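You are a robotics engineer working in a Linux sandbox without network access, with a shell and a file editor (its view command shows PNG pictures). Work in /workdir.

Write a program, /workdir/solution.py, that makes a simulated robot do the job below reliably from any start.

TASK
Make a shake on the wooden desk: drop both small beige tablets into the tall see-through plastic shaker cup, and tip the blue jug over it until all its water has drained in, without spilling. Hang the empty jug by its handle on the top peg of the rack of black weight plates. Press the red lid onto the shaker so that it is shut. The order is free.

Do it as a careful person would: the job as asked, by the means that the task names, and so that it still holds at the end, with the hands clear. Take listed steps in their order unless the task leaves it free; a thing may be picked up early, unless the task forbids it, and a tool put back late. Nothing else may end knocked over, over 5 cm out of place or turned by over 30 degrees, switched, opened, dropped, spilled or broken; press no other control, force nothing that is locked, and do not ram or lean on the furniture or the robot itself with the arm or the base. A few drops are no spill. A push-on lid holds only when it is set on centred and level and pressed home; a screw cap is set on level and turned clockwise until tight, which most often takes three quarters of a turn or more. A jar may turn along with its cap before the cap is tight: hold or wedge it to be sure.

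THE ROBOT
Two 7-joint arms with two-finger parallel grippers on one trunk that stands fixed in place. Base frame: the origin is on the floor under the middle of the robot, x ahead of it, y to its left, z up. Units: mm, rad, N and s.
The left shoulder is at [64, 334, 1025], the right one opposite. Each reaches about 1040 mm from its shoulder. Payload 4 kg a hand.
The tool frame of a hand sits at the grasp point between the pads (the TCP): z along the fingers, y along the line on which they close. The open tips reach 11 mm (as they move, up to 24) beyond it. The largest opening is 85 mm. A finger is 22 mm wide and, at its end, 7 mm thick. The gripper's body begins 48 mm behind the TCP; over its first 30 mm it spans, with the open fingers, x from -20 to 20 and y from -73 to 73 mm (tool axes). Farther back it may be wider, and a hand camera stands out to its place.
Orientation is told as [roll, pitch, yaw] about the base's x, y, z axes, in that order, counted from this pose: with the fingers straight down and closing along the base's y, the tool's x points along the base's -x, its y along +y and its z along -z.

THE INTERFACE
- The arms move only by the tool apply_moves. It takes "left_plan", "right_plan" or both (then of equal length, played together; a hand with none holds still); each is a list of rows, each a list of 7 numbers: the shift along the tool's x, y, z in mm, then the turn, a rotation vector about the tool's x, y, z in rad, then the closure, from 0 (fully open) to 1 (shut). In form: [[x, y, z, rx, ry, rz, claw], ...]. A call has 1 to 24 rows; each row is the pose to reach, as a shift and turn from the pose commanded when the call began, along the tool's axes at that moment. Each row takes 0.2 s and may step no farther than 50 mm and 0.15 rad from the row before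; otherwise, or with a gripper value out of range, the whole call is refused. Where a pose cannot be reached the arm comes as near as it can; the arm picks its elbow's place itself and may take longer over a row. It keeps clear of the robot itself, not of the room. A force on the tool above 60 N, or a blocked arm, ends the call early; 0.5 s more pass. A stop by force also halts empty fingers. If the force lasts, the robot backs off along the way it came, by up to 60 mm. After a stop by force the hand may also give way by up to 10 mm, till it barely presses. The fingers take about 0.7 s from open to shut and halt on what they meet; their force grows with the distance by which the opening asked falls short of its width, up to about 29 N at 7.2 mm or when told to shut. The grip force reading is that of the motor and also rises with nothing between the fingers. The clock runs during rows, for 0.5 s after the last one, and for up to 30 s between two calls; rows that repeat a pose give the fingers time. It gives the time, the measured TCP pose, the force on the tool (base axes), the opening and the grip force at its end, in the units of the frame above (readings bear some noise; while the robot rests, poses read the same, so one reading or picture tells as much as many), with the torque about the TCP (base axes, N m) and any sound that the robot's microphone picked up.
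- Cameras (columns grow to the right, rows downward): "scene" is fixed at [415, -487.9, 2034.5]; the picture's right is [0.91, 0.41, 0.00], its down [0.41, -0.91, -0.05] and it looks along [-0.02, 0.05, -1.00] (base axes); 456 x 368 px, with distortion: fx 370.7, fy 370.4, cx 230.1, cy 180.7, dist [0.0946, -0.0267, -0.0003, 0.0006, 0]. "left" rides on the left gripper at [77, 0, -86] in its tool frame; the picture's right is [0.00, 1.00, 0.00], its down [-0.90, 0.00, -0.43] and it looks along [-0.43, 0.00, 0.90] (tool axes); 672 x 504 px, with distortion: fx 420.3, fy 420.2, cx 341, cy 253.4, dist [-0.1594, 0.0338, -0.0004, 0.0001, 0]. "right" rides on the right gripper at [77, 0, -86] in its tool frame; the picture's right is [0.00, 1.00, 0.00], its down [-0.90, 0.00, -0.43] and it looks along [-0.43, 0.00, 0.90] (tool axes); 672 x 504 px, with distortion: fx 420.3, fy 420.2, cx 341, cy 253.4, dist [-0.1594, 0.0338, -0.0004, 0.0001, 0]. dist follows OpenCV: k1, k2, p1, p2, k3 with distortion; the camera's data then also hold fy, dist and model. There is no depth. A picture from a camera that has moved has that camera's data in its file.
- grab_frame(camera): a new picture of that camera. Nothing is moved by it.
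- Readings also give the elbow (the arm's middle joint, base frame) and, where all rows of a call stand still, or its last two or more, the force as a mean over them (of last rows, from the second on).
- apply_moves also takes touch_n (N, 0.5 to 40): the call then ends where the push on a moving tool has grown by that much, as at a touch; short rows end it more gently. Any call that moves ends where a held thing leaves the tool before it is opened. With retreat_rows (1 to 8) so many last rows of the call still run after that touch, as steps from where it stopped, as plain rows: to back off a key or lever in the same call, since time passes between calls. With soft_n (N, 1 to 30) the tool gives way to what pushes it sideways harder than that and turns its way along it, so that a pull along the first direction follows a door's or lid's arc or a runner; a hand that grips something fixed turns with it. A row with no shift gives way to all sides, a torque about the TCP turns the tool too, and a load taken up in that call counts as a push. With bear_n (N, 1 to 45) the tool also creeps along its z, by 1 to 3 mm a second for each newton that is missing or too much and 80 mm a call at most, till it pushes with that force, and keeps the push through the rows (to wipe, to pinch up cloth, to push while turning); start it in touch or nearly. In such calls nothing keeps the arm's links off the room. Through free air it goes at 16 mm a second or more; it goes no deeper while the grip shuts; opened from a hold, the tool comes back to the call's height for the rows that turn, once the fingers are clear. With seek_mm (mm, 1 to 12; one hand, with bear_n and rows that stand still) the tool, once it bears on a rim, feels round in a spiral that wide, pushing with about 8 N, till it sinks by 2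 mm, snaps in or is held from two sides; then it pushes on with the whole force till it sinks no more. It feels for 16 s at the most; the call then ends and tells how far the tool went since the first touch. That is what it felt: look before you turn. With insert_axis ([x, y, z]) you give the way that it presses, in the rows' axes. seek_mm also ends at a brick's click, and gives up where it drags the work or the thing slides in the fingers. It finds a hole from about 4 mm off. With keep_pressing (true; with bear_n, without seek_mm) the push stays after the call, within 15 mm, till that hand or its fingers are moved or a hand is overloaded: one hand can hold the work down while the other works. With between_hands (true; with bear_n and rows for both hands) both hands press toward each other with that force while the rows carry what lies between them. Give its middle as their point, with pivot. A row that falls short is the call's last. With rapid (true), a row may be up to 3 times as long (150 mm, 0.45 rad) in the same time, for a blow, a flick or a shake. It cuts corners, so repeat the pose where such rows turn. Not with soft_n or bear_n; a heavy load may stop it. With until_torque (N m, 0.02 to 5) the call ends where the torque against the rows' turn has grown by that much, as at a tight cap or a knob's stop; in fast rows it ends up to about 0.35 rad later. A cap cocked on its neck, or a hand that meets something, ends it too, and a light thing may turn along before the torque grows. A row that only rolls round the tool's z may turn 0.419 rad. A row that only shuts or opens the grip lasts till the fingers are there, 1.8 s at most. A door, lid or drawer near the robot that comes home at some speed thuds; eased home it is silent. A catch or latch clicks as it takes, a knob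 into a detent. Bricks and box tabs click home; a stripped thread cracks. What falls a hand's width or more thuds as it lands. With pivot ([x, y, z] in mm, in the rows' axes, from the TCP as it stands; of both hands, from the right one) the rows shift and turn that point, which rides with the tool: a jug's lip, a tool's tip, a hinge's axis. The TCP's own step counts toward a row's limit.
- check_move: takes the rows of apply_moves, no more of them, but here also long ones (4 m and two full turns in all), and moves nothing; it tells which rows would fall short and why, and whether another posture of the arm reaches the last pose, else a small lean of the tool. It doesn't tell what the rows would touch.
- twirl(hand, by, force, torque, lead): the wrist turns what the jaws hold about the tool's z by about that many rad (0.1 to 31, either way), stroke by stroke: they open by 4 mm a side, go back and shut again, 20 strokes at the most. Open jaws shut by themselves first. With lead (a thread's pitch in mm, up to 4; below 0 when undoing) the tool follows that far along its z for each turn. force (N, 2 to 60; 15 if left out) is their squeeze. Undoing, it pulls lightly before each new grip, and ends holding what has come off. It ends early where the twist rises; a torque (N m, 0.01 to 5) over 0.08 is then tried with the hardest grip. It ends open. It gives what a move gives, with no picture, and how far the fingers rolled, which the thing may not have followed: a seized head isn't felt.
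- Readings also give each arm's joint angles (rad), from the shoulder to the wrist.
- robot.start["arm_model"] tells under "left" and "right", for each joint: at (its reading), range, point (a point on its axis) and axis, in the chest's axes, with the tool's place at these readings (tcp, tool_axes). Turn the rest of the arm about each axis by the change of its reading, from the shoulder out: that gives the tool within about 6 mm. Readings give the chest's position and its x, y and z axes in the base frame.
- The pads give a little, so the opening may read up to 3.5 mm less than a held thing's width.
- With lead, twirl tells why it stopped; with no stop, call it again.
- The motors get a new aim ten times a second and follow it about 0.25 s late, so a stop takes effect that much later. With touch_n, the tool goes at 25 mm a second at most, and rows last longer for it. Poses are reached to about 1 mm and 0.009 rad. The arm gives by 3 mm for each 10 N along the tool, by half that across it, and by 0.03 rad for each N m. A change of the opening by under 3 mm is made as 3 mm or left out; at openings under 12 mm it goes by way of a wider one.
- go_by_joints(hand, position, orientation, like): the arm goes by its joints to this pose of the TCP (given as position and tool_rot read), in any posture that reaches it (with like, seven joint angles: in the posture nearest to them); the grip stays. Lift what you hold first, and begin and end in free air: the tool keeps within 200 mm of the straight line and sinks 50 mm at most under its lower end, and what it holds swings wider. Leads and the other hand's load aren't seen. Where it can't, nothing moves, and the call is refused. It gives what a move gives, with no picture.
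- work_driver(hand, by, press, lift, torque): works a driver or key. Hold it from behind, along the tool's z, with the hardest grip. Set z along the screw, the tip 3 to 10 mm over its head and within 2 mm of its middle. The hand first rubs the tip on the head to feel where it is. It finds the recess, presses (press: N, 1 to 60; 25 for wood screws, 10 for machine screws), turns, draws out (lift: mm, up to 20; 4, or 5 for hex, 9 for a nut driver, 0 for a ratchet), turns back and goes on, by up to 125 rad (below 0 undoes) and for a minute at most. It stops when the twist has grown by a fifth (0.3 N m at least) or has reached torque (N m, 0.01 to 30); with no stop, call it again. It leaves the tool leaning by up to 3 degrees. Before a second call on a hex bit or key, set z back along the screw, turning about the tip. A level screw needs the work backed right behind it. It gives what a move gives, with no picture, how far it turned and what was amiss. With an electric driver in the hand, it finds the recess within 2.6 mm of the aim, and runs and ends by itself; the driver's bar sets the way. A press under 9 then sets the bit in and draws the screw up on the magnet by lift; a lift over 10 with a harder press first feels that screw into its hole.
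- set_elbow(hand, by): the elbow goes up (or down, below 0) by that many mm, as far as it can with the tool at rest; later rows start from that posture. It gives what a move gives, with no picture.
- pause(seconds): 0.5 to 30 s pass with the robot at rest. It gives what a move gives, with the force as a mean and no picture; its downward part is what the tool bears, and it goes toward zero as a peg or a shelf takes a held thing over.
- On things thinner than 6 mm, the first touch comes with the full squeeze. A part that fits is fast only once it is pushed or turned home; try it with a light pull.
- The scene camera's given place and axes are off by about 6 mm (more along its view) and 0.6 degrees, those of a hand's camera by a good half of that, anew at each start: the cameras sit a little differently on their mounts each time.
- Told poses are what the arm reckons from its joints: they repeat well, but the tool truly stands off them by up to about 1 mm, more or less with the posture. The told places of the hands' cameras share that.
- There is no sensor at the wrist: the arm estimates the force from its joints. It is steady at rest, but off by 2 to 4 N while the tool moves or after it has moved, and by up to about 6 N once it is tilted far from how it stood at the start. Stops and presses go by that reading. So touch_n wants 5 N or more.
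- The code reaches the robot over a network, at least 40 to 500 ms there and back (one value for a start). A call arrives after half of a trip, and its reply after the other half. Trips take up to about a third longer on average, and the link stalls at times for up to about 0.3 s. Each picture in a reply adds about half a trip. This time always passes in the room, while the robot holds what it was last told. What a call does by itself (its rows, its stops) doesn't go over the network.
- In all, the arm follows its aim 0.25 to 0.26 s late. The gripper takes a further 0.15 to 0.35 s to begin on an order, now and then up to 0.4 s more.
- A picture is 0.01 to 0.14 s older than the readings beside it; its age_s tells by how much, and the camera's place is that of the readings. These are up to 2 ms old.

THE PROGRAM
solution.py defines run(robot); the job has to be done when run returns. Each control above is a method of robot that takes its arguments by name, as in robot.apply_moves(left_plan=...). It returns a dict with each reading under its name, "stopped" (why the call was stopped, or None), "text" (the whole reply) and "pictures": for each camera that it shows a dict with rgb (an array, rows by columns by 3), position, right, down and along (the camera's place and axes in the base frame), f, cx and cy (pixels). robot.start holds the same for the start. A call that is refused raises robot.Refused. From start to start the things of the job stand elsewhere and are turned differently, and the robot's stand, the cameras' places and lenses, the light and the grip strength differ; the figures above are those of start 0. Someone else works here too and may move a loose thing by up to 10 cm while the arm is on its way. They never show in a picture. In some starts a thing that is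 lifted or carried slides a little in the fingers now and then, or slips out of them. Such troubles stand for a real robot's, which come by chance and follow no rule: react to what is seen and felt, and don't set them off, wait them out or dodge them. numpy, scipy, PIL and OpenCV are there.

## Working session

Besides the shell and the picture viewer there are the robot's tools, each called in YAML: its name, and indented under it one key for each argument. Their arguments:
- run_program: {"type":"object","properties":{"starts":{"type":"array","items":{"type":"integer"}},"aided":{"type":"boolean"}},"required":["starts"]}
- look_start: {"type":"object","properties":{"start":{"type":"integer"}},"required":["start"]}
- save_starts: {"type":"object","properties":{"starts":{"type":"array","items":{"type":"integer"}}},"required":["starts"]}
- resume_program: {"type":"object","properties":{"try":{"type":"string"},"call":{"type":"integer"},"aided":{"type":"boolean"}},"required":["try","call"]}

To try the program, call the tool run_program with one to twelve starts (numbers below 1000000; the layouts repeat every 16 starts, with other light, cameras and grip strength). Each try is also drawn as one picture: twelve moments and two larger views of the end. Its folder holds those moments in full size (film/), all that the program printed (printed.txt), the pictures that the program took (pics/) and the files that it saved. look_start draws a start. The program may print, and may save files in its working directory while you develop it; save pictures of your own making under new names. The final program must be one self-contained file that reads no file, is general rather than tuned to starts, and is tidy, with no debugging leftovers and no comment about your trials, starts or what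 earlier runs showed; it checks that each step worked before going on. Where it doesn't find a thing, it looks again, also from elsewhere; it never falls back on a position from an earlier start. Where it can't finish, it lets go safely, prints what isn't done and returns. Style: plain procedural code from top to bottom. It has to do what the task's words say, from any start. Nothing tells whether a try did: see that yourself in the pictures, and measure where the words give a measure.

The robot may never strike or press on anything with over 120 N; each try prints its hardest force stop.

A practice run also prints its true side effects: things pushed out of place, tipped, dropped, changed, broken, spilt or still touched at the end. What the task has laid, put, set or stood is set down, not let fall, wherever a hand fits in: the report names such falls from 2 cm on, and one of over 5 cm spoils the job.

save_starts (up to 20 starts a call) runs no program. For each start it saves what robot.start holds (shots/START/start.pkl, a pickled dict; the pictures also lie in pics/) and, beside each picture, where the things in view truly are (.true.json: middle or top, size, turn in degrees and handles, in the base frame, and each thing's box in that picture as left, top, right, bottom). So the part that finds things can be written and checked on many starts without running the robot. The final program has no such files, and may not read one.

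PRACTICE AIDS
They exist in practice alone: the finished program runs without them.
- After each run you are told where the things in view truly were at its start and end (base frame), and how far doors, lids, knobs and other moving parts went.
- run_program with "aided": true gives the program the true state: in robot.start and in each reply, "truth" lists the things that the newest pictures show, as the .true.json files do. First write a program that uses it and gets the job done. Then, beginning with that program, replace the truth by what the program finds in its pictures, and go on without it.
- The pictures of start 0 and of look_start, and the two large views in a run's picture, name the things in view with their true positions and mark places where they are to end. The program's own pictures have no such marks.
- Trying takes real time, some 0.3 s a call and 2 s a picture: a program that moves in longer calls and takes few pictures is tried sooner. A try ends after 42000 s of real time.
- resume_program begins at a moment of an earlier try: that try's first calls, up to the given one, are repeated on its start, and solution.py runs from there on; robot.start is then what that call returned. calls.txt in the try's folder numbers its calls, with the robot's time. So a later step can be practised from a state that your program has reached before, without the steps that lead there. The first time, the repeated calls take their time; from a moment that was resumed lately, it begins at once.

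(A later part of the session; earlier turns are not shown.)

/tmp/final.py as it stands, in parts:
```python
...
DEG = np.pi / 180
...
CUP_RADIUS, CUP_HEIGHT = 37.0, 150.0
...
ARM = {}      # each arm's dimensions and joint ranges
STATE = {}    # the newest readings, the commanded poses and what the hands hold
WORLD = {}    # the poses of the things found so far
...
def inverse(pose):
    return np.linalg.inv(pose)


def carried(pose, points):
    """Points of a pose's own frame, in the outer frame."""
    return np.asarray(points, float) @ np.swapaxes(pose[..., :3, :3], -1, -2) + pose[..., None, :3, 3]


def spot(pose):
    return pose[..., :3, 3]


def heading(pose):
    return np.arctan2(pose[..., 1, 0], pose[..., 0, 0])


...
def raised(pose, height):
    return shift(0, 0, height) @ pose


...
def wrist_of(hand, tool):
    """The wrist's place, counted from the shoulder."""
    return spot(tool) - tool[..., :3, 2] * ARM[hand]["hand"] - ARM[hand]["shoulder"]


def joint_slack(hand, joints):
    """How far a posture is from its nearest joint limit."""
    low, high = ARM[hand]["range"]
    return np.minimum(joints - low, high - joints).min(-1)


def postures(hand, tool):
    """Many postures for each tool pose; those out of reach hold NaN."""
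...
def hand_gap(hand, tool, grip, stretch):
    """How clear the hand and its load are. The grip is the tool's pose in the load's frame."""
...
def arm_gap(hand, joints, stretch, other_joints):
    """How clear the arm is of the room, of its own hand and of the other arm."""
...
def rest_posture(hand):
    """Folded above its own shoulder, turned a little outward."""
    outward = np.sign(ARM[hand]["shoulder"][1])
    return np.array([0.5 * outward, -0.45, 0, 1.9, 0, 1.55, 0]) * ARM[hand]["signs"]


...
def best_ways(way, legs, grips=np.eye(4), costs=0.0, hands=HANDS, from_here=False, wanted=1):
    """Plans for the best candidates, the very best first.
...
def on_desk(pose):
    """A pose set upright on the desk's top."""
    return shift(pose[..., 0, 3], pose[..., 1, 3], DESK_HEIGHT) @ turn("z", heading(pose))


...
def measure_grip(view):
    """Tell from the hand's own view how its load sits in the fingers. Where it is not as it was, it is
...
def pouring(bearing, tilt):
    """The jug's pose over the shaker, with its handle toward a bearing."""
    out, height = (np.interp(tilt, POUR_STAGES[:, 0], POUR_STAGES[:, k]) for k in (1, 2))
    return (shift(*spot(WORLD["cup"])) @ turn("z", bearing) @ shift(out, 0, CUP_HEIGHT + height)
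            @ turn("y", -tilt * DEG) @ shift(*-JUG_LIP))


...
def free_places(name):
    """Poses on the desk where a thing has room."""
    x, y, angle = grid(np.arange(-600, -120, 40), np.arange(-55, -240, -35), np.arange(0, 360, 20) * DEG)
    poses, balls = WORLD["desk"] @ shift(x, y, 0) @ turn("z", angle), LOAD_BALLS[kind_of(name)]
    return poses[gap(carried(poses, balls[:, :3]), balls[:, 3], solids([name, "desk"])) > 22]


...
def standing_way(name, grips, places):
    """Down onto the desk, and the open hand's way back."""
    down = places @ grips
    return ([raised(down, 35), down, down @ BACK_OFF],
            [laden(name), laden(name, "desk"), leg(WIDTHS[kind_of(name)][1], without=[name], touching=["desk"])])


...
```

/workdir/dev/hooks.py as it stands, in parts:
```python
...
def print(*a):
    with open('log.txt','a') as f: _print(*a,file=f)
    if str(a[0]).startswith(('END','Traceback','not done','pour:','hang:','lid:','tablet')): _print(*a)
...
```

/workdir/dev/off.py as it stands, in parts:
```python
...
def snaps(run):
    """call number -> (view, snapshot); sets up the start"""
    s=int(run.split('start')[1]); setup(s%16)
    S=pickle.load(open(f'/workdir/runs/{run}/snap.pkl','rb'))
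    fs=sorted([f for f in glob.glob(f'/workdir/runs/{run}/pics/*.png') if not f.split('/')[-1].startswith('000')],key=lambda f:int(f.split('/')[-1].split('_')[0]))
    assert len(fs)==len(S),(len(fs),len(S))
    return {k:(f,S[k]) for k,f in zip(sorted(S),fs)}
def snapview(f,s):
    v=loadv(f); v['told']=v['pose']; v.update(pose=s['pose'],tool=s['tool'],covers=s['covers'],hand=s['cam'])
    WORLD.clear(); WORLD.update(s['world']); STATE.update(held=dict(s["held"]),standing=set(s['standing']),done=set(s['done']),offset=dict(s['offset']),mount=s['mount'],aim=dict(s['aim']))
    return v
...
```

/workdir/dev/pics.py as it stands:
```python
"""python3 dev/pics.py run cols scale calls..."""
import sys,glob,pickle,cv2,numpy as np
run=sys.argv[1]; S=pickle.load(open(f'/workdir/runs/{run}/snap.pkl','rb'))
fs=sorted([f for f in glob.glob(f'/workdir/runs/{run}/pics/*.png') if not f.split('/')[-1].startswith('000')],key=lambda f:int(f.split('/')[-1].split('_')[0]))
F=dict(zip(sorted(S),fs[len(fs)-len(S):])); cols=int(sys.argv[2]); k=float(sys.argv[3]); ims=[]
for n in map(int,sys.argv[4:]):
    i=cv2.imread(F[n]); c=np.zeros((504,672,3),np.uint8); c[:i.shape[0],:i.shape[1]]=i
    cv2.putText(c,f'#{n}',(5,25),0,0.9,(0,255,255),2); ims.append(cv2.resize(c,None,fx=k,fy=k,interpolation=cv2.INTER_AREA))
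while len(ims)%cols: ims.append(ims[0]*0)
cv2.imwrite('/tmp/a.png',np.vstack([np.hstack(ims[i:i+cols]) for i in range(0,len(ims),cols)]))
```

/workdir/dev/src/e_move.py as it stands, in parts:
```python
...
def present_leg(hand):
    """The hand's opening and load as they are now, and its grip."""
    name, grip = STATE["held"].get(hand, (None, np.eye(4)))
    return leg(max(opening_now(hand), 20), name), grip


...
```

```bash
cd /workdir; cat dev/src/d_plan.py dev/src/e_move.py
```

```text
# ---------------------------------------------------------------- choosing among ways

def joints_now(hand):
    return np.array(STATE["reading"][hand + "_joint angles"], float)


def rest_posture(hand):
    """Folded above its own shoulder, turned a little outward."""
    outward = np.sign(ARM[hand]["shoulder"][1])
    return np.array([0.5 * outward, -0.45, 0, 1.9, 0, 1.55, 0]) * ARM[hand]["signs"]


def resting(hand):
    return np.abs(joints_now(hand) - rest_posture(hand)).max() < 0.25


def penalty(value, least, plenty):
    """Nothing from plenty on, growing toward the least that will do, endless below it."""
    with np.errstate(invalid="ignore"):
        return np.where(value >= least, 3 * (np.maximum(plenty - value, 0) / (plenty - least)) ** 2, np.inf)


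def rate_ways(hand, way, legs, grips, costs, from_here, wanted):
    """Costs of candidate ways, and the posture to begin each in. The arm's postures are tried for the
    most promising ones only, till the wanted number is found. The other arm is taken to be at rest.
    After a failure chance has a say, so that the same way is not tried over and over."""
    count = way.shape[1]
    span = np.linalg.norm(wrist_of(hand, way), axis=-1)
    costs = costs + penalty(735 - span.max(0), 6, 30) + penalty(span.min(0), 260, 300)

    tightest = np.full(count, 80.0)
    for k, stretch in enumerate(legs):
        live = np.flatnonzero(np.isfinite(costs))
        for some in np.array_split(live, len(live) // 2000 + 1) if len(live) else []:
            poses = between(way[max(k - 1, 0), some], way[k, some], 30, 0.2)
            tightest[some] = np.minimum(tightest[some], hand_gap(hand, poses, grips[some], stretch).min(0))
        costs[tightest < 2] = np.inf
    costs += penalty(tightest, 2, 25) + STATE["doubt"] * STATE["chance"].random(count)

    rated, starts = np.full(count, np.inf), np.zeros((count, 7))
    order = np.argsort(costs)[:np.isfinite(costs).sum()]
    batch = 600 if from_here else 60
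    for n, some in enumerate(np.array_split(order, len(order) // batch + 1) if len(order) else []):
        if costs[some[0]] + 0.5 * n > np.sort(rated)[:wanted][-1] or n > 30:
            break
        first = np.tile(joints_now(hand), (len(some), 1, 1)) if from_here else postures(hand, way[0, some])
        with np.errstate(invalid="ignore"):
            which, variant = np.nonzero(joint_slack(hand, first) > (-1 if from_here else 0.1))
        which, first = some[which], first[which, variant]
        strain = rate_postures(hand, first, way[:, which], legs)
        strain += 0.15 * np.linalg.norm(first - joints_now(hand), axis=-1)
        for i in np.argsort(-strain):
            rated[which[i]], starts[which[i]] = costs[which[i]] + strain[i], first[i]
    return rated + (not resting(other_of(hand))), starts


def rate_postures(hand, joints, way, legs):
    """The strain of following ways from given postures: nearness to limits and solids, and motion."""
    other = rest_posture(other_of(hand))
    joints = joints.copy()
    worst, motion = np.zeros(len(joints)), np.zeros(len(joints))
    for k, stretch in enumerate(legs):
        live = np.flatnonzero(np.isfinite(worst))
        if not len(live):
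            break
        for tool in between(way[max(k - 1, 0), live], way[k, live], 35, 0.17):
            moved, short = track(hand, joints[live], tool)
            step = np.abs(moved - joints[live]).max(-1)
            strain = (penalty(joint_slack(hand, moved), 0.08, 0.45) + penalty(-step, -0.6, -0.3)
                      + penalty(arm_gap(hand, moved, stretch, other), 12, 70) + penalty(-short, -3, -2))
            worst[live] = np.maximum(worst[live], strain)
            motion[live] += step
            joints[live] = moved
    return worst + 0.1 * motion


def best_ways(way, legs, grips=np.eye(4), costs=0.0, hands=HANDS, from_here=False, wanted=1):
    """Plans for the best candidates, the very best first.

    A way is a list of key poses of the tool, each an array over the candidates; legs[k] holds on the
    stretch that ends at key k. The costs may be given for each hand."""
    way = np.stack(np.broadcast_arrays(*way)).reshape(len(way), -1, 4, 4)
    grips, plans = np.broadcast_to(grips, way.shape[1:]), []
    for hand in hands if way.shape[1] else ():
        own = costs[hand] if isinstance(costs, dict) else costs
        rated, starts = rate_ways(hand, way, legs, grips, own, from_here, wanted)
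        plans += [{"hand": hand, "index": i, "cost": rated[i], "posture": starts[i], "way": way[:, i], "grip": grips[i]}
                  for i in np.argsort(rated)[:wanted] if np.isfinite(rated[i])]
    return sorted(plans, key=lambda plan: plan["cost"])


def first_of(plans, aim):
    if not plans:
        raise Trouble(f"the arms find no way to {aim}")
    return plans[0]


def least_costs(plans, groups, count):
    """For each hand, the lowest cost in each group of candidates."""
    costs = {hand: np.full(count, np.inf) for hand in HANDS}
    for plan in reversed(plans):
        costs[plan["hand"]][groups[plan["index"]]] = plan["cost"]
    return costs


# ---------------------------------------------------------------- moving

GENTLY = 15.0, 0.07    # the shift and the turn of a row while water is carried


def tool_now(hand):
    reading = STATE["reading"]
    pose = shift(*reading[hand + "_position"])
    pose[:3, :3] = Rotation.from_euler("xyz", reading[hand + "_tool_rot"]).as_matrix()
    return pose @ DOWN


def opening_now(hand):
    return STATE["reading"][hand + "_opening"]


def note(reading, hand, aim):
    """Keep a reply, and the pose that the hand is now commanded to."""
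    STATE["reading"] = reading
    STATE["heard"] += "".join(line for line in reading["text"].splitlines() if line.startswith("heard"))
    miss = inverse(aim) @ tool_now(hand)
    arrived = not reading["stopped"] and np.linalg.norm(spot(miss)) < 4 and np.linalg.norm(rotvec_of(miss)) < 0.04
    STATE["aim"][hand] = aim if arrived else tool_now(hand)
    return arrived


def send(robot, hand, poses, **options):
    """One call with a row for each pose. Tells whether the last one was reached."""
    change = inverse(STATE["aim"][hand]) @ poses
    closure = np.full((len(poses), 1), STATE["closure"][hand])
    rows = np.hstack([spot(change), rotvec_of(change), closure]).round(5).tolist()
    return note(robot.apply_moves(**{hand + "_plan": rows}, **options), hand, poses[-1])


def finely(first, keys, step, swing):
    """Closely spaced poses from a first one through key poses."""
    fine = [first]
    for key in keys:
        fine += list(between(fine[-1], key, step / 8, swing / 8))
    return np.array(fine)


def glide(robot, hand, keys, step=25.0, swing=0.08, **options):
    """Straight stretches through key poses, each call eased in and out. Tells whether it got there."""
    fine = finely(STATE["aim"][hand], keys, step, swing)
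    for part in np.array_split(np.arange(1, len(fine)), int(np.ceil((len(fine) - 1) / 160))):
        count = int(np.ceil(len(part) / 8)) + 3
        pace = np.minimum(np.minimum(np.arange(count) + 1, count - np.arange(count)), 3)
        rows = part[0] - 1 + np.round(np.cumsum(pace) / pace.sum() * len(part)).astype(int)
        if not send(robot, hand, fine[rows], **options):
            return False
    return True


def move(robot, hand, keys, step=25.0, swing=0.08, **options):
    """A glide that has to get there. Where it is stopped, the hand comes back a little the way it went."""
    trail = finely(STATE["aim"][hand], keys, step, swing)
    if glide(robot, hand, keys, step, swing, **options):
        return
    reason = STATE["reading"]["stopped"] or "out of reach"
    if "left the tool" not in reason:
        here = np.argmin(np.linalg.norm((trail - tool_now(hand)) * [300, 300, 300, 1], axis=(1, 2)))
        glide(robot, hand, trail[here::-8][:5], step, swing)
    raise Trouble(f"the {hand} hand stopped short: {reason}")


def fingers(robot, hand, opening):
    STATE["closure"][hand] = float(np.clip(1 - opening / 85, 0, 1))
    send(robot, hand, np.array([STATE["aim"][hand]] * 2))


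def present_leg(hand):
    """The hand's opening and load as they are now, and its grip."""
    name, grip = STATE["held"].get(hand, (None, np.eye(4)))
    return leg(max(opening_now(hand), 20), name), grip


def route(hand, goal):
    """Postures that lead clear of everything from the present one to the goal: the shortest chain through
    free postures drawn at random. Where long links are blocked, short ones are favoured."""
    stretch, grip = present_leg(hand)
    other, chance = joints_now(other_of(hand)), STATE["chance"]
    anchors = np.array([joints_now(hand), goal, rest_posture(hand)])

    def room(joints):
        tool = forward(hand, joints)[0]
        return np.minimum(hand_gap(hand, tool, grip, stretch), arm_gap(hand, joints, stretch, other))

    for margin, spread, power in ((35, 0.35, 1), (25, 0.7, 2), (20, 1.0, 2), (15, 0.7, 2), (10, 1.0, 2)):
        nodes = chance.dirichlet([0.4, 0.4, 0.2], 1500) @ anchors
        nodes += chance.normal(0, spread, nodes.shape) * chance.random((len(nodes), 1))
        nodes = nodes[joint_slack(hand, nodes) > 0.1]
        nodes = np.vstack([anchors[:2], nodes[room(nodes) > margin][:400]])
        allowed, changes = np.minimum(room(nodes) - 2, margin), np.abs(nodes[:, None] - nodes)
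        lengths, checked = (changes.max(-1) + 0.3 * np.linalg.norm(changes, axis=-1)) ** power + 0.4, set()
        for _ in range(100 * power):
            before, chain = dijkstra(lengths, indices=0, return_predecessors=True)[1], [1]
            if before[1] < 0:
                break
            while chain[0] != 0:
                chain.insert(0, before[chain[0]])
            fresh = [pair for pair in zip(chain, chain[1:]) if pair not in checked]
            if not fresh:
                return nodes[chain[1:]]
            checked.update(fresh)
            for i, j in fresh:
                span = changes[i, j].max()
                share = np.linspace(0, 1, int(span / 0.03) + 3)
                needed = np.minimum(allowed[i] + 80 * span * share, allowed[j] + 80 * span * (1 - share))
                if (room(nodes[i] + share[:, None] * (nodes[j] - nodes[i])) < np.minimum(needed, margin)).any():
                    lengths[i, j] = lengths[j, i] = 0
                    lengths[[i, j]] *= 1.15
                    lengths[:, [i, j]] *= 1.15
    raise Trouble(f"no free route for the {hand} arm")


def hop(robot, hand, joints):
    tool = forward(hand, joints)[0]
    angles = Rotation.from_matrix((tool @ DOWN)[:3, :3]).as_euler("xyz")
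    reading = robot.go_by_joints(hand=hand, position=spot(tool).tolist(), orientation=angles.tolist(),
                                 like=joints.tolist())
    if not note(reading, hand, tool):
        raise Trouble(f"the {hand} arm stopped on its way: {reading['stopped']}")


def travel(robot, hand, goal):
    """Go to a posture through free air, in hops so short that the arm keeps to the route. Where a hop is
    refused shortly before the goal, the hand feels its way there in rows."""
    for tries in range(4):
        remaining = np.abs(goal - joints_now(hand)).max()
        nodes = route(hand, goal) if remaining > 0.01 else []
        if tries and len(nodes) == 1 and remaining < 0.7:
            move(robot, hand, forward(hand, np.linspace(joints_now(hand), goal, 6))[0], 8, 0.04, touch_n=15)
            return
        try:
            for node in nodes:
                first = joints_now(hand)
                count = int(np.abs((node - first) * [1, 1, 1, 1, 0.8, 1, 0.3]).max() * (1 + tries)) + 1
                for k in range(1, count + 1):
                    hop(robot, hand, first + (node - first) * k / count)
            return
        except robot.Refused:
            continue
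    raise Trouble(f"the {hand} arm found no way")


def rest(robot, hand):
    if not resting(hand):
        travel(robot, hand, rest_posture(hand))


def begin(robot, plan):
    """Bring the other arm to rest and this one, with open fingers, to the start of a planned way."""
    rest(robot, other_of(plan["hand"]))
    travel(robot, plan["hand"], plan["posture"])
    if opening_now(plan["hand"]) < 84:
        fingers(robot, plan["hand"], 85)


def bring(robot, hand, way, legs, costs, aim):
    """Carry a load to the start of the best of some ways: up, across and down to it where the arm can
    follow that, else by the joints. A jug with water in it never goes by the joints."""
    stretch, grip = present_leg(hand)
    here = STATE["aim"][hand]
    rise = spot(way[0])[..., 2] - spot(here)[2]
    across = [raised(here, np.maximum(rise, 0)), raised(way[0], np.clip(-rise, 0, CUP_HEIGHT))]
    straight = best_ways(across + way, [stretch] * 3 + legs[1:], grip, costs, [hand], True)
    full = stretch["load"] == "jug" and "pour" not in STATE["done"]
    free = [] if full else best_ways(way, legs, grip, costs, [hand])
    if free and not (straight and straight[0]["cost"] < free[0]["cost"] + 2.5):
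        travel(robot, hand, free[0]["posture"])
        return free[0]
    plan = first_of(straight, aim)
    move(robot, hand, plan["way"][:3], *(GENTLY if full else ()))
    return dict(plan, way=plan["way"][2:])


def withdraw(robot, hand, rise=100):
    """Back away along the fingers and upward, as far as that is free."""
    back, up = grid([0, 45, 90], np.linspace(0, rise, 3))
    stretch, grip = present_leg(hand)
    goals = raised(STATE["aim"][hand] @ shift(0, 0, -back), up)
    for plan in best_ways([goals], [stretch], grip, (190 - back - up) / 30, [hand], True):
        glide(robot, hand, plan["way"], 15)
```

```bash
cd /workdir; cat dev/src/c_space.py dev/hooks.py; python3 dev/pics.py 025_start92 3 0.6 109 119 121 123
```

```text
# ---------------------------------------------------------------- free space

def block(name, frame, xs, ys, zs):
    sizes = np.array([xs, ys, zs], float)
    return name, frame @ shift(*sizes.mean(1)), (sizes[:, 1] - sizes[:, 0]) / 2, 0.0


def drum(name, frame, radius, low, high):
    return name, frame @ shift(0, 0, (low + high) / 2), np.array([0, 0, (high - low) / 2]), radius


def solids(without=()):
    """Everything that stands in the arms' way. The desk's frame lies on its front corner by the wall,
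    with x toward the wall and y off the desk; the rack's lies at the top peg's tip, with x along it."""
    base = np.eye(4)
    found = [block("robot", base, (-100, 160), (-430, 430), (0, 745)),
             drum("robot", shift(-30, 0, 0), 35, 700, 2000)]
    if "desk" in WORLD:
        desk = WORLD["desk"]
        found += [block("desk", desk, (-2000, 0), (-800, 0), (-800, 0)),
                  block("wall", desk, (15, 400), (-800, 1500), (-800, 1500)),
                  block("wall", desk, (-15, 400), (50, 700), (550, 1500)),
                  block("booth", desk, (-468, -50), (-800, -192), (0, 32)),
                  block("booth", desk, (-180, -70), (-240, -205), (0, 48)),
                  block("booth", desk, (-468, -50), (-800, -243), (0, 333)),
                  block("clutter", desk, (-2000, -468), (-800, -300), (0, 200)),
                  block("clutter", desk, (-2000, -800), (-800, -15), (0, 100)),
                  block("clutter", desk, (-2000, -960), (-800, 0), (0, 230)),
                  drum("clutter", desk @ shift(-667, -82, 0), 58, 0, 18),
                  block("shelf", desk, (-2000, 0), (-800, -450), (560, 900))]
        if "rack" not in WORLD:
            found.append(block("rack", desk, (-270, 0), (150, 1000), (-800, 490)))
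        if not all(name in WORLD for name in ("cup", "jug")):
            found.append(block("unknown", desk, (-1000, 0), (-300, 10), (0, CUP_HEIGHT)))
    if "rack" in WORLD:
        rack = WORLD["rack"]
        along = rack @ turn("y", np.pi / 2)
        found += [drum("peg", along, PEG_RADIUS, 0, PEG_FREE),
                  drum("rack", along, PLATE_RADIUS + 3, PEG_FREE, 150),
                  block("rack", rack, (148, 202), (-27, 27), (-1200, 135)),
                  block("rack", rack, (-2, 150), (-15, 15), (-1200, -205)),
                  block("rack", rack, (95, 150), (-85, 85), (-1200, -138)),
                  block("rack", rack, (50, 150), (-120, 120), (-1200, -340))]
    if "cup" in WORLD:
        found.append(drum("cup", WORLD["cup"], CUP_RADIUS + 1, 0, CUP_HEIGHT))
    if "lid" in WORLD:
        found += [drum("lid", WORLD["lid"], LID_RADIUS, 0, LID_HEIGHT),
                  drum("lid", WORLD["lid"], KNOB_RADIUS, 0, KNOB_TOP)]
    if "jug" in WORLD:
        found += [drum("jug", WORLD["jug"], 38, 0, 100), block("jug", WORLD["jug"], (0, 76), (-6, 6), (24, 92))]
    found += [drum(name, WORLD[name], TABLET_RADIUS, 0, TABLET_HEIGHT) for name in TABLETS if name in WORLD]
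    return [solid for solid in found if solid[0] not in without]


def gap(points, radii, bodies, far=80.0):
    """The least distance from each set of balls to the solids."""
    least = np.full(points.shape[:-2], far)
    if least.size == 0:
        return least
    cloud = points.reshape(-1, 3).T.astype(np.float32)
    middle = (cloud.max(1) + cloud.min(1)) / 2
    spread = cloud.max(1) - middle
    for _, frame, half, radius in bodies:
        back = inverse(frame).astype(np.float32)
        away = np.abs(carried(back, [middle])[0]) - np.abs(back[:3, :3]) @ spread - half - [radius, radius, 0]
        if away.max() > far + radii.max():
            continue
        local = np.abs(back[:3, :3] @ cloud + back[:3, 3:]) - half.astype(np.float32)[:, None]
        local = np.maximum(local, 0)
        side = np.maximum(np.sqrt(local[0] ** 2 + local[1] ** 2) - np.float32(radius), 0)
        distance = np.sqrt(side ** 2 + local[2] ** 2).reshape(points.shape[:-1])
        least = np.minimum(least, (distance - radii).min(-1))
    return least


def fingertip(opening):
    """How far the fingers' ends reach beyond the TCP."""
    return np.sqrt(57.0 ** 2 - (opening / 2 - 5.5) ** 2) - 33


def hand_balls(opening):
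    """Balls (x, y, z, radius) in the tool's frame that cover the pads, and the rest of the hand."""
    y, end = opening / 2, fingertip(opening)
    corners = list(itertools.product((-1, 1), (-1, 1)))
    pads = [(4 * i, (y + 6) * j, end - back, 8) for i, j in corners for back in (7, 20, 33)]
    body = [(7 * i, out * j, z, 13) for i, j in corners
            for out, z in ((y + 18, end - 52), (y / 2 + 39, end - 72), (60, end - 96))]
    body += [(0, 18 * j, -70, 22) for j in (-1, 1)] + [(82, 7 * j, -97, 19) for j in (-1, 1)]
    body += [(-32, 0, -100, 25)] + [(58, 30 * j, -156, 20) for j in (-1, 0, 1)]
    body += [(0, 0, z, 44) for z in (-105, -145, -190, -235)] + [(0, 0, -275, 52), (0, 0, -310, 62)]
    return np.array(pads, float), np.array(body, float)


def ring(radius, z, size, count=6):
    return [(radius * np.cos(a), radius * np.sin(a), z, size) for a in np.arange(count) * 2 * np.pi / count]


LOAD_BALLS = {
    "jug": np.array([(0, 0, 39, 39), (0, 0, 70, 32), (50, 0, 82, 11), (65, 0, 67, 11), (57, 0, 45, 11),
                     (-30, 0, 92, 9)] + ring(19, 10, 11) + ring(24, 92, 9)),
    "lid": np.array(ring(31, 7, 9, 12) + [(0, 0, 17, 17)]),
    "tablet": np.array(ring(8, 8, 9)),
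}


def arm_balls(hand, joints):
    """Balls that cover the upper arm and the forearm."""
    points = forward(hand, joints)[1]
    share = np.linspace(0.2, 1, 5)[:, None]
    shoulder, elbow, wrist = points[..., :1, :], points[..., 2:3, :], points[..., 4:5, :]
    balls = np.concatenate([shoulder + share * (elbow - shoulder), elbow + share * (wrist - elbow)], -2)
    return balls, np.array([58, 52, 52, 58, 70, 58, 50, 46, 50, 62], float)


def kind_of(name):
    return "tablet" if name in TABLETS else name


def other_of(hand):
    return HANDS[1 - HANDS.index(hand)]


def robot_gap(hand, points, radii, other_joints):
    """The least distance from each set of balls to the other arm."""
    other = other_of(hand)
    balls, sizes = arm_balls(other, other_joints)
    tool = forward(other, other_joints)[0]
    balls = np.vstack([balls, carried(tool, [(0, 0, -30), (25, 0, -110), (15, 0, -190)]),
                       ARM[other]["shoulder"] - [(0, 0, 0), (0, 0, 100), (0, 0, 200)]])
    sizes = np.concatenate([sizes, [80, 85, 70, 70, 60, 60]])
    square = (points ** 2).sum(-1)[..., None] - 2 * points @ balls.T + (balls ** 2).sum(-1)
    return (np.sqrt(np.maximum(square, 0)) - sizes - radii[:, None]).min((-1, -2))


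def leg(opening=85.0, load=None, without=(), touching=()):
    """What holds on a stretch of a way: the opening, the thing held, the solids that do not count
    at all, and those that the pads and the thing held may touch."""
    return {"opening": opening, "load": load, "without": [load, *without], "touching": touching}


def hand_gap(hand, tool, grip, stretch):
    """How clear the hand and its load are. The grip is the tool's pose in the load's frame."""
    pads, body = hand_balls(stretch["opening"])
    column = drum("robot", shift(*ARM[hand]["shoulder"]), 85, -300, 70)
    bodies = solids(stretch["without"]) + [column]
    untouched = [solid for solid in bodies if solid[0] not in stretch["touching"]]
    least = np.minimum(gap(carried(tool, body[:, :3]), body[:, 3], bodies),
                       gap(carried(tool, pads[:, :3]), pads[:, 3], untouched))
    if stretch["load"]:
        balls = LOAD_BALLS[kind_of(stretch["load"])]
        least = np.minimum(least, gap(carried(tool @ inverse(grip), balls[:, :3]), balls[:, 3], untouched))
    return least


def arm_gap(hand, joints, stretch, other_joints):
    """How clear the arm is of the room, of its own hand and of the other arm."""
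    balls, sizes = arm_balls(hand, joints)
    room = gap(balls, sizes, solids(stretch["without"]))
    reach = 90 if stretch["load"] == "jug" else 0
    fist = carried(forward(hand, joints)[0], [(0, 0, reach / 2), (0, 0, -30), (25, 0, -110), (15, 0, -190)])
    own = np.linalg.norm(fist[..., :3, None, :] - balls[..., None, :4, :], axis=-1).min((-1, -2)) - 140
    sizes = np.concatenate([sizes, [reach, 80, 85, 70]])
    other = robot_gap(hand, np.concatenate([balls, fist], -2), sizes, other_joints) - 10
    return np.minimum(np.minimum(room, own), other)




# ======== development hooks (not part of the program)
import pickle,time,re,traceback
np.set_printoptions(precision=1,suppress=True,linewidth=220)
SNAP={}
_print=print
def print(*a):
    with open('log.txt','a') as f: _print(*a,file=f)
    if str(a[0]).startswith(('END','Traceback','not done','pour:','hang:','lid:','tablet')): _print(*a)
class Abort(BaseException): pass
class Spy:
    def __init__(s,r): s.r=r; s.n=0; s.start=r.start; s.Refused=r.Refused; s.last=[]; s.t=0; s.see(r.start)
    def see(s,g):
        if g.get('truth'): s.last=g['truth']
    def __getattr__(s,k):
        def f(**a):
            s.n+=1
            if s.t>800: raise Abort()
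            try: g=getattr(s.r,k)(**a)
            except s.Refused as e:
                print(f'#{s.n} {k} REFUSED {e}'); raise
            s.see(g); s.t=g.get('time_s',s.t)
            h=a.get('hand') or ('left' if 'left_plan' in a else 'right' if 'right_plan' in a else None)
            heard=' '.join(l.strip() for l in g['text'].split('\n') if 'heard' in l)
            if k=='apply_moves' or g.get('stopped') or heard:
                h=h or 'right'; q=np.array(g[h+'_joint angles'])
                print(f"#{s.n} {s.t:.1f} {k[:5]} {h[0]} rows{len(a.get(h+'_plan',[]))} {'touch' if 'touch_n' in a else 'bear' if 'bear_n' in a else ''} desk{carried(inverse(WORLD['desk']),[g[h+'_position']])[0]} op{g[h+'_opening']}/{g[h+'_grip_force']} F{np.array(g[h+'_force'])} slack{joint_slack(h,q):.2f}",(g.get('stopped') or '')[:110],heard)
            return g
        return f
SPY=[None]
def truth_poses():
    W={'tablet':[]}
    for t in SPY[0].last:
        if 'centre' not in t: continue
        if t['name']=='shaker cup': W['cup']=t
        if t['name']=='milk jug': W['jug']=t
        if t['name']=='shaker lid': W['lid']=t
        if t['name']=='whey tablet': W['tablet'].append(t)
    return W
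def hook(n,after=None,before=None):
    f=globals()[n]
    def g(*a,**k):
        b=before(*a,**k) if before else None
        r=f(*a,**k)
        if after: after(r,b,*a,**k)
        return r
    globals()[n]=g
def _look(v,b,robot,cam):
    SNAP[SPY[0].n]=dict(cam=cam,world=dict(WORLD),held=dict(STATE['held']),standing=set(STATE['standing']),done=set(STATE['done']),pose=v['pose'],tool=v.get('tool'),covers=v['covers'],offset=dict(STATE['offset']),opening=opening_now(cam),truth=truth_poses(),aim=dict(STATE['aim']),closure=dict(STATE['closure']),mount=STATE['mount'])
    pickle.dump(SNAP,open('snap.pkl','wb'))
    T=truth_poses(); n=STATE['held'].get(cam,[0])[0]; j=T.get(n) if n in('jug','lid') else None
    print(f'#{SPY[0].n} look {cam}','%.2f'%STATE['offset'][cam][0],spot(STATE['offset'][cam][1]),(n,j['centre'],j['yaw'],j['tilt']) if j else '')
def _refresh(r,old,v):
    T=truth_poses(); o=[]
    for n in sorted(r):
        p=WORLD[n]; e=''
        if n in('cup','lid') and n in T: e=spot(p)[:2]-T[n]['centre'][:2]
        if n=='jug' and n in T: e=np.append(carried(p,[(18.5,0,0)])[0,:2]-T[n]['centre'][:2],wrap(heading(p)-T[n]['yaw']*DEG)/DEG)
        if n in TABLETS and T['tablet']: e=min((spot(p)[:2]-t['centre'][:2] for t in T['tablet']),key=np.linalg.norm)
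        m=apart(p,old[n]) if n in old else -1
        o.append(f"{n} {spot(inverse(WORLD['desk'])@p)[:2]} {'err'+str(e) if len(e) else ''} {'MOVED' if m>14 else 'moved'}{m:.1f}")
    print('    seen:',' | '.join(o),'  scores',SC); SC.clear()
SC=[]
def _sure(r,b,found,least): SC.append(round(float(max([s for s,_ in found],default=0)),2))
def _grip(g,old,v):
    d=inverse(g)@old; print('    grip change',spot(d),rotvec_of(d)/DEG,'tilt %.1f'%tilt_of(v['hand']),FS,'water %d'%water_seen(v) if STATE['held'][v['hand']][0]=='jug' else ''); FS.clear()
FS=[]; INP=[0]
def _fit(r,b,view,kind,guess,*a,**k):
    if 'pivot' in k: FS.append(round(float(r[1]),2))
    elif traceback.extract_stack()[-3].name in('in_place','thread','hang','close_shaker','survey','find_rack_closely'): print('      fit',kind,'%.2f'%r[1],spot(inverse(guess)@r[0]),rotvec_of(inverse(guess)@r[0])/DEG)
def desc(g):
    z=-g[:3,2]; return '%d/%d'%(round(np.arctan2(g[0,1],-g[1,1])/DEG+180)%360,round(np.arccos(min(z[2],1))/DEG))
hook('look',_look); hook('refresh',_refresh,lambda v:dict(WORLD)); hook('measure_grip',_grip,lambda v:STATE['held'][v['hand']][1]); hook('fit',_fit); hook('surest',_sure)
hook('begin',None,lambda robot,p:print('  begin',p['hand'],desc(p['grip']),'cost %.1f'%p['cost']))
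hook('bring',lambda p,b,*a:print('  brought',a[-1],'cost %.1f'%p['cost'],p['index']))
for _n in ('survey','drop_tablet','pour','hang','close_shaker','recover','set_down','tip','take','withdraw','thread','press_lid'):
    hook(_n,None,lambda *a,_n=_n:print('=====' if _n in('survey','drop_tablet','pour','hang','close_shaker','recover') else '  --',_n,[x for x in a if isinstance(x,str)],'t=%.0f'%SPY[0].t))
_run=run
def run(robot):
    SPY[0]=Spy(robot); SNAP.clear(); t=time.process_time()
    try: _run(SPY[0])
    except BaseException: print(traceback.format_exc())
    print('END',sorted(STATE['done']),'t=%.0f'%SPY[0].t,'calls',SPY[0].n,'pics',len(SNAP),'cpu %.0f'%(time.process_time()-t))
```

View /tmp/a.png

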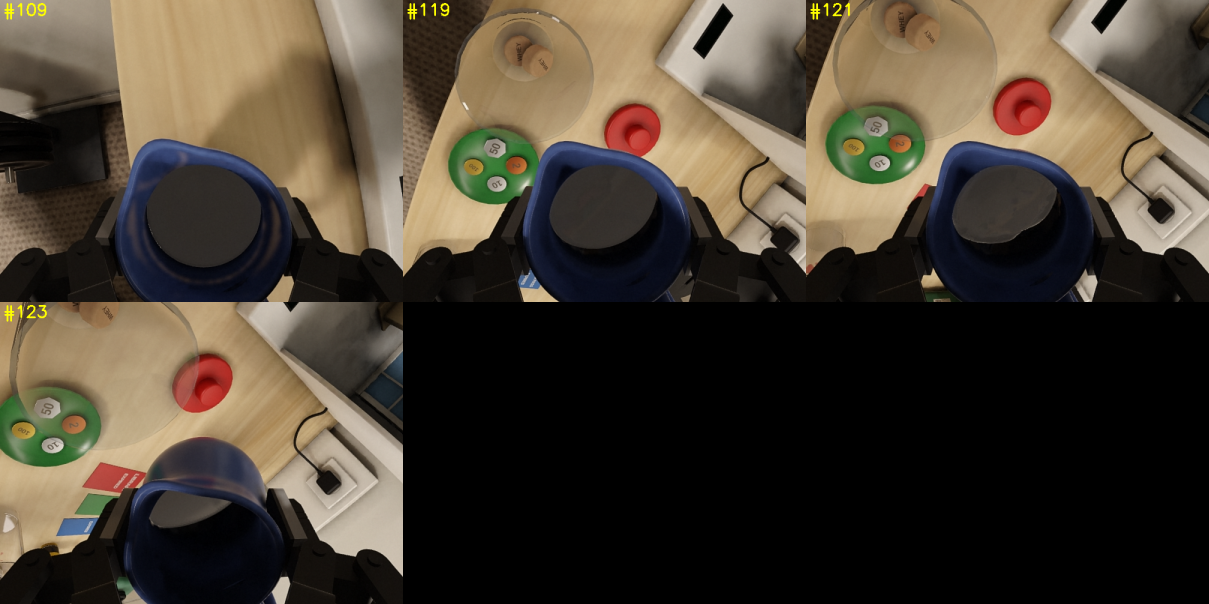

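```bash
cd /workdir; ls runs/025_start92 | head; tail -5 runs/025_start92/calls.txt | cut -c1-400; cat dev/src/b_kin.py | head -120; sed -n 1,60p dev/mock.py 2>/dev/null; ls dev
```

```text
calls.txt
film
film.png
log.txt
pics
printed.txt
snap.pkl
solution.py
126 242.4 s apply_moves
127 243.8 s apply_moves
128 245.2 s apply_moves
129 246.6 s apply_moves
130 247.9 s apply_moves
# ---------------------------------------------------------------- the arms' kinematics

def learn_arms(start):
    """Unbend each arm's model to read off its link lengths."""
    for hand in HANDS:
        model = start["arm_model"][hand]
        pose, points, signs = np.eye(4), [], []
        for angle, point, axis in zip(model["at"], np.array(model["point"]), unit(model["axis"])):
            points.append(carried(pose, [point])[0])
            signs.append(np.sign((pose[:3, :3] @ axis).sum()))
            pose = pose @ pose_of(point, -angle * axis) @ shift(*-point)
        tool = np.eye(4)
        tool[:3, :3] = np.round(pose[:3, :3] @ np.transpose(model["tool_axes"]))
        ARM[hand] = {
            "shoulder": np.add(start["chest position"], [points[0][0], points[0][1], points[1][2]]),
            "upper": np.array([0, points[2][1] - points[0][1], points[3][2] - points[1][2]]),
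            "fore": np.array([0, points[5][1] - points[2][1], points[5][2] - points[3][2]]),
            "hand": carried(pose, [model["tcp"]])[0, 2] - points[5][2],
            "tool": tool, "signs": np.array(signs), "range": np.transpose(model["range"])}


def forward(hand, joints):
    """The tool's pose, a point on each joint's axis and each axis."""
    arm = ARM[hand]
    angles = np.moveaxis(joints * arm["signs"], -1, 0)
    links = list(itertools.accumulate((turn(a, angle)[..., :3, :3] for a, angle in zip("zyzyzyz", angles)),
                                      np.matmul))
    elbow = arm["shoulder"] + links[1] @ arm["upper"]
    wrist = elbow + links[3] @ arm["fore"]
    tool = shift(*np.moveaxis(wrist + links[6][..., 2] * arm["hand"], -1, 0))
    tool[..., :3, :3] = links[6] @ arm["tool"][:3, :3]
    points = np.stack([arm["shoulder"] + 0 * elbow] * 2 + [elbow] * 2 + [wrist] * 3, -2)
    axes = np.stack([link[..., 2 - j % 2] * arm["signs"][j] for j, link in enumerate(links)], -2)
    return tool, points, axes


def wrist_of(hand, tool):
    """The wrist's place, counted from the shoulder."""
    return spot(tool) - tool[..., :3, 2] * ARM[hand]["hand"] - ARM[hand]["shoulder"]


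def joint_slack(hand, joints):
    """How far a posture is from its nearest joint limit."""
    low, high = ARM[hand]["range"]
    return np.minimum(joints - low, high - joints).min(-1)


def postures(hand, tool):
    """Many postures for each tool pose; those out of reach hold NaN."""
    arm = ARM[hand]
    (_, a, upper), (_, b, fore) = arm["upper"], arm["fore"]
    t3, bend = grid(np.linspace(-2.4, 2.4, 17), [1, -1])
    wrist = wrist_of(hand, tool)[..., None, :]
    along, across = 2 * upper * fore, 2 * a * fore * np.sin(t3)
    excess = (wrist ** 2).sum(-1) - a * a - b * b - upper ** 2 - fore ** 2 - 2 * a * b * np.cos(t3)
    with np.errstate(invalid="ignore"):
        t4 = np.arctan2(across, along) + np.arccos(excess / np.hypot(along, across))
        vx = fore * np.sin(t4) * np.cos(t3) - b * np.sin(t3)
        vy = fore * np.sin(t4) * np.sin(t3) + b * np.cos(t3) + a
        out = np.sqrt(wrist[..., 0] ** 2 + wrist[..., 1] ** 2 - vy ** 2)
    t1 = np.arctan2(wrist[..., 1], wrist[..., 0]) - np.arctan2(vy, out)
    t2 = np.arctan2(out, wrist[..., 2]) - np.arctan2(vx, upper + fore * np.cos(t4))
    t3 = t3 + 0 * t1
    forearm = turn("z", t1) @ turn("y", t2) @ turn("z", t3) @ turn("y", t4)
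    m = np.swapaxes(forearm, -1, -2)[..., :3, :3] @ (tool @ arm["tool"].T)[..., None, :3, :3]
    t5 = np.arctan2(bend * m[..., 1, 2], bend * m[..., 0, 2])
    t6 = bend * np.arccos(np.clip(m[..., 2, 2], -1, 1))
    t7 = np.arctan2(bend * m[..., 2, 1], -bend * m[..., 2, 0])
    return wrap(np.stack([t1, t2, t3, t4, t5, t6, t7], -1) * arm["signs"])


def track(hand, joints, tool):
    """The posture at a nearby pose, reached with the least motion, and how far it falls short."""
    for _ in range(3):
        now, points, axes = forward(hand, joints)
        slope = np.concatenate([np.cross(axes, spot(now)[..., None, :] - points) / 300, axes], -1)
        error = np.concatenate([(spot(tool) - spot(now)) / 300,
                                np.cross(now[..., :3, :3], tool[..., :3, :3], axis=-2).sum(-1) / 2], -1)
        normal = np.swapaxes(slope, -1, -2) @ slope + 1e-4 * np.eye(6)
        joints = joints + (slope @ np.linalg.solve(normal, error[..., None]))[..., 0]
    return joints, 300 * np.linalg.norm(error, axis=-1)


"""Kinematic dry run with perfect vision: python3 dev/mock.py starts... [-p seed]"""
exec(open('/workdir/dev/off.py').read())
TRUE={}; LOG=[]
class Mock:
    class Refused(Exception): pass
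    def __init__(s,d):
        s.start=d; s.r={k:v for k,v in d.items() if k!='pictures'}; s.t=0; s.mingap=99
    def put(s,h,q):
        T=forward(h,q)[0]; s.r=dict(s.r); s.r[h+'_joint angles']=q; s.r[h+'_position']=spot(T); s.r[h+'_tool_rot']=Rotation.from_matrix((T@DOWN)[:3,:3]).as_euler('xyz'); s.r['stopped']=None
    def go_by_joints(s,hand,position,orientation,like):
        s.t+=1.2+np.abs(np.array(like)-s.r[hand+'_joint angles']).max()*1.5; s.put(hand,np.array(like)); return s.r
    def pause(s,seconds): s.t+=seconds; return s.r
    def apply_moves(s,left_plan=None,right_plan=None,**o):
        h='left' if left_plan else 'right'; rows=np.array(left_plan or right_plan); assert len(rows)<=24
        st=np.diff(np.vstack([np.zeros(6),rows[:,:6]]),axis=0); assert np.linalg.norm(st[:,:3],axis=1).max()<50 and np.linalg.norm(st[:,3:],axis=1).max()<.15,st
        q=np.array(s.r[h+'_joint angles']); A=STATE['aim'][h]; s.t+=0.2*len(rows)+0.8; stop=None
        for r in rows:
            T=A@pose_of(r[:3],r[3:6]); q2,sh=track(h,q,T)
            if sh>3 or joint_slack(h,q2)<0: stop='short'; break
            q=q2
            if h in STATE['held'] and 'touch_n' in o:
                n,g=STATE['held'][h]; P=T@inverse(g)
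                if P[2,3]<779 or (n=='lid' and P[2,3]<780+CUP_HEIGHT and apart(P,TRUE['cup'])<160) or (n=='jug' and apart(P,WORLD['rack'])<150 and carried(P,[JUG_HOLE])[0,2]<PEG_HEIGHT-6): stop='touch'; break
        s.put(h,q); s.r['stopped']=stop; op=85*(1-rows[-1,6]); s.r[h+'_grip_force']=5*(op<28); s.r['text']='heard: snap'*('bear_n' in o)
        if op<5: op=WIDTHS[kind_of(min([n for n in TRUE if n not in('desk','rack','cup')],key=lambda n:apart(TRUE[n],T)) if h not in STATE['held'] else STATE['held'][h][0])][0]
        s.r[h+'_opening']=op
        if h in STATE['held']: TRUE[STATE['held'][h][0]]=T@inverse(STATE['held'][h][1])
        return s.r
def look(robot,h): robot.t+=.4; return dict(hand=h,tool=tool_now(h),pose=tool_now(h)@CAM)
def refresh(v):
    S={n for n in STATE['standing'] if TRUE[n][2,3]<850}
    for n in S: WORLD[n]=on_desk(TRUE[n])
    return S
def measure_grip(v): return STATE['held'][v['hand']][1]
def fit(v,k,g,*a,**o): return g,1.0
def past_load(v): return dict(covers=[])
def in_place(v,n): return True
def water_seen(v): return False
def survey(robot):
    WORLD['desk'],WORLD['rack']=TRUE['desk'],TRUE['rack']
    look_at(robot, carried(WORLD["rack"], [(70, 0, 0)])[0], 260, 50, toward=heading(WORLD["rack"]) + np.pi)
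    [look_at(robot, carried(WORLD["desk"], [(x, -100, 50)])[0], 370) for x in (-200, -480)]
    refresh(None)
def desc(g):
    z=-g[:3,2]; return '%d/%d'%(round(np.arctan2(g[0,1],-g[1,1])/DEG+180)%360,round(np.arccos(min(z[2],1))/DEG))
def wrapf(n,after):
    f=globals()[n]
    def g(*a,**k):
        t=time.time(); r=f(*a,**k); LOG.append(after(a,r)+'(%.0fs)'%(time.time()-t)*(time.time()-t>8)); return r
    globals()[n]=g
wrapf('take',lambda a,r:f"{a[1][0]}{r['hand'][0].upper()}{desc(r['grip'])}:{r['cost']:.1f}")
wrapf('bring',lambda a,r:f">{a[-1].split()[-1]}:{r['cost']:.1f}")
wrapf('set_down',lambda a,r:'set%s'%spot(inverse(WORLD['desk'])@a[2])[:2].round().astype(int))
wrapf('tip',lambda a,r:'tip%.0f'%r)
def truth_of(s,seed=None):
    d=setup(s); W=dict(WORLD); a,b=W.pop('tablets'); W['tablet 1'],W['tablet 2']=a,b
    for n in ('cup','lid',*TABLETS): W[n]=shift(*spot(W[n]))@turn('z',heading(W['desk']))
    if seed:
        rng=np.random.default_rng(seed*100+s); WORLD.clear(); WORLD.update(W)
        for n in ('jug','cup','lid',*TABLETS):
base.py
cov.sh
e1.py
e2.py
e3.py
ed.py
g1.py
g2.py
g3.py
g4.py
griptest.py
handpic.py
hooks.py
k0.py
k1.py
kin.py
lidtest.py
lint.py
m1.py
m2.py
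m3.py
mock.py
mockall.sh
o1.py
o2.py
o3.py
o4.py
off.py
pics.py
sheet.py
slides.py
src
t1.py
t2.py
util.py
v1.py
v2.py
v3.py
v4.py
v5.py
v6.py
v7.py
vis.py
w1.py
w10.py
w11.py
w12.py
w13.py
w14.py
w15.py
w16.py
w17.py
w2.py
w3.py
w4.py
w5.py
w6.py
w7.py
w8.py
w9.py
```

```bash
cd /workdir; cat > /tmp/r92.py <<'E'
exec(open('/workdir/dev/off.py').read())
S=snaps('025_start92'); v=snapview(*S[123]); grip=measure_grip(v); h='right'
print('grip',grip.round(2))
STATE.update(chance=np.random.default_rng(0),doubt=0.)
jug=v['tool']@inverse(grip); 
s0=snapview(*S[112]); bearing=heading(s0['tool']@inverse(STATE['held'][h][1])); v=snapview(*S[123]); STATE['held'][h]=('jug',grip)
aim=raised(pouring(bearing,0),10)@grip
print(spot(inverse(WORLD['desk'])@aim))
Q=postures(h,aim); sl=joint_slack(h,Q); print(np.round(sl,2))
i=np.nanargmin(np.abs(sl-0.42)); 
for q in Q[np.nan_to_num(sl)>0.2]:
    STATE['reading']={h+'_joint angles':q,'left_joint angles':rest_posture('left'),h+'_opening':64.5}; STATE['aim'][h]=aim
    places=np.array([on_desk(WORLD['jug']),*free_places('jug')]); way,legs=standing_way('jug',grip,places)
    stretch,_=present_leg(h); here=aim
    rise = spot(way[0])[..., 2] - spot(here)[2]
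    across = [raised(here, np.maximum(rise, 0)), raised(way[0], np.clip(-rise, 0, CUP_HEIGHT))]
    a=best_ways(across + way, [stretch] * 3 + legs[1:], grip, 0., [h], True,wanted=1000)
    b=best_ways(way, legs, grip, 0., [h],wanted=1000)
    print(q.round(2),'%.2f'%joint_slack(h,q),len(places),'straight',len(a),'free',len(b),'gap here',hand_gap(h,aim,grip,stretch),arm_gap(h,q,stretch,rest_posture('left')), 'span',np.linalg.norm(wrist_of(h,aim)))
    for k in range(3): print('   gap',k,np.sort(hand_gap(h,way[k],grip,legs[k]))[-3:])
    break
E
python3 /tmp/r92.py
```

```text
grip [[-0.84  0.52 -0.16 -3.75]
 [ 0.51  0.85  0.12  1.57]
 [ 0.2   0.02 -0.98 78.5 ]
 [ 0.    0.    0.    1.  ]]
[-588.01 -135.58  250.5 ]
[-0.18 -0.18 -0.1  -0.1  -0.   -0.    0.1   0.1   0.19  0.19  0.27  0.27  0.34  0.34  0.38  0.35  0.41  0.11  0.41 -0.04  0.4   0.21  0.37  0.37  0.31  0.31  0.24  0.24  0.16
  0.16  0.06  0.06 -0.04 -0.04]
[ 0.16  0.94  0.9   0.58 -0.91  1.77  1.53] 0.27 389 straight 0 free 5 gap here 45.03569030761719 80.0 span 707.6459820181827
   gap 0 [34. 34. 34.]
   gap 1 [80. 80. 80.]
   gap 2 [80. 80. 80.]
```

```bash
cd /workdir; cat >> /tmp/r92.py <<'E'
D=inverse(WORLD['desk'])
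print('shoulder',carried(D,[ARM[h]['shoulder']]), 'cup',spot(D@WORLD['cup']),'jug now',spot(D@aim@inverse(grip)),heading(D@aim@inverse(grip))/DEG, 'was',spot(D@WORLD['jug']),heading(D@WORLD['jug'])/DEG)
W=np.stack(np.broadcast_arrays(*(across+way)))
span=np.linalg.norm(wrist_of(h,W),axis=-1); print('span ok per key',(span<729).sum(1), 'all',(span<729).all(0).sum())
for p in b:
    i=p['index']; print(spot(D@places[i]),round(heading(D@places[i])/DEG),'%.1f'%p['cost'],span[:,i].round())
print('places xy',np.unique(spot(D@places)[:,:2].round(),axis=0).tolist())
E
python3 /tmp/r92.py | tail -12
```

```text
[ 0.16  0.94  0.9   0.58 -0.91  1.77  1.53] 0.27 389 straight 0 free 5 gap here 45.03569030761719 80.0 span 707.6459820181827
   gap 0 [34. 34. 34.]
   gap 1 [80. 80. 80.]
   gap 2 [80. 80. 80.]
shoulder [[-1069.99   315.3    244.8 ]] cup [-539.79  -48.82    0.  ] jug now [-591.25 -138.05  172.  ] -119.9693844628891 was [-359.01  -54.42    0.  ] -159.72325309247069
span ok per key [389   0   5  11   6] all 0
[-440.  -90.    0.] -160 2.7 [708. 758. 713. 705. 710.]
[-440.  -90.    0.] -140 2.7 [708. 766. 722. 714. 722.]
[-440.  -55.    0.] -120 3.4 [708. 761. 717. 709. 721.]
[-400.  -55.    0.] 180 3.5 [708. 772. 728. 720. 724.]
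[-400.  -55.    0.] -160 3.6 [708. 772. 728. 720. 725.]
places xy [[-440.0, -125.0], [-440.0, -90.0], [-440.0, -55.0], [-400.0, -125.0], [-400.0, -90.0], [-400.0, -55.0], [-360.0, -125.0], [-360.0, -90.0], [-360.0, -55.0], [-359.0, -54.0], [-320.0, -125.0], [-320.0, -90.0], [-320.0, -55.0], [-280.0, -125.0], [-280.0, -90.0], [-280.0, -55.0], [-240.0, -125.0], [-240.0, -90.0], [-240.0, -55.0], [-200.0, -125.0], [-200.0, -90.0], [-200.0, -55.0], [-160.0, -125.0], [-160.0, -90.0], [-160.0, -55.0]]
```

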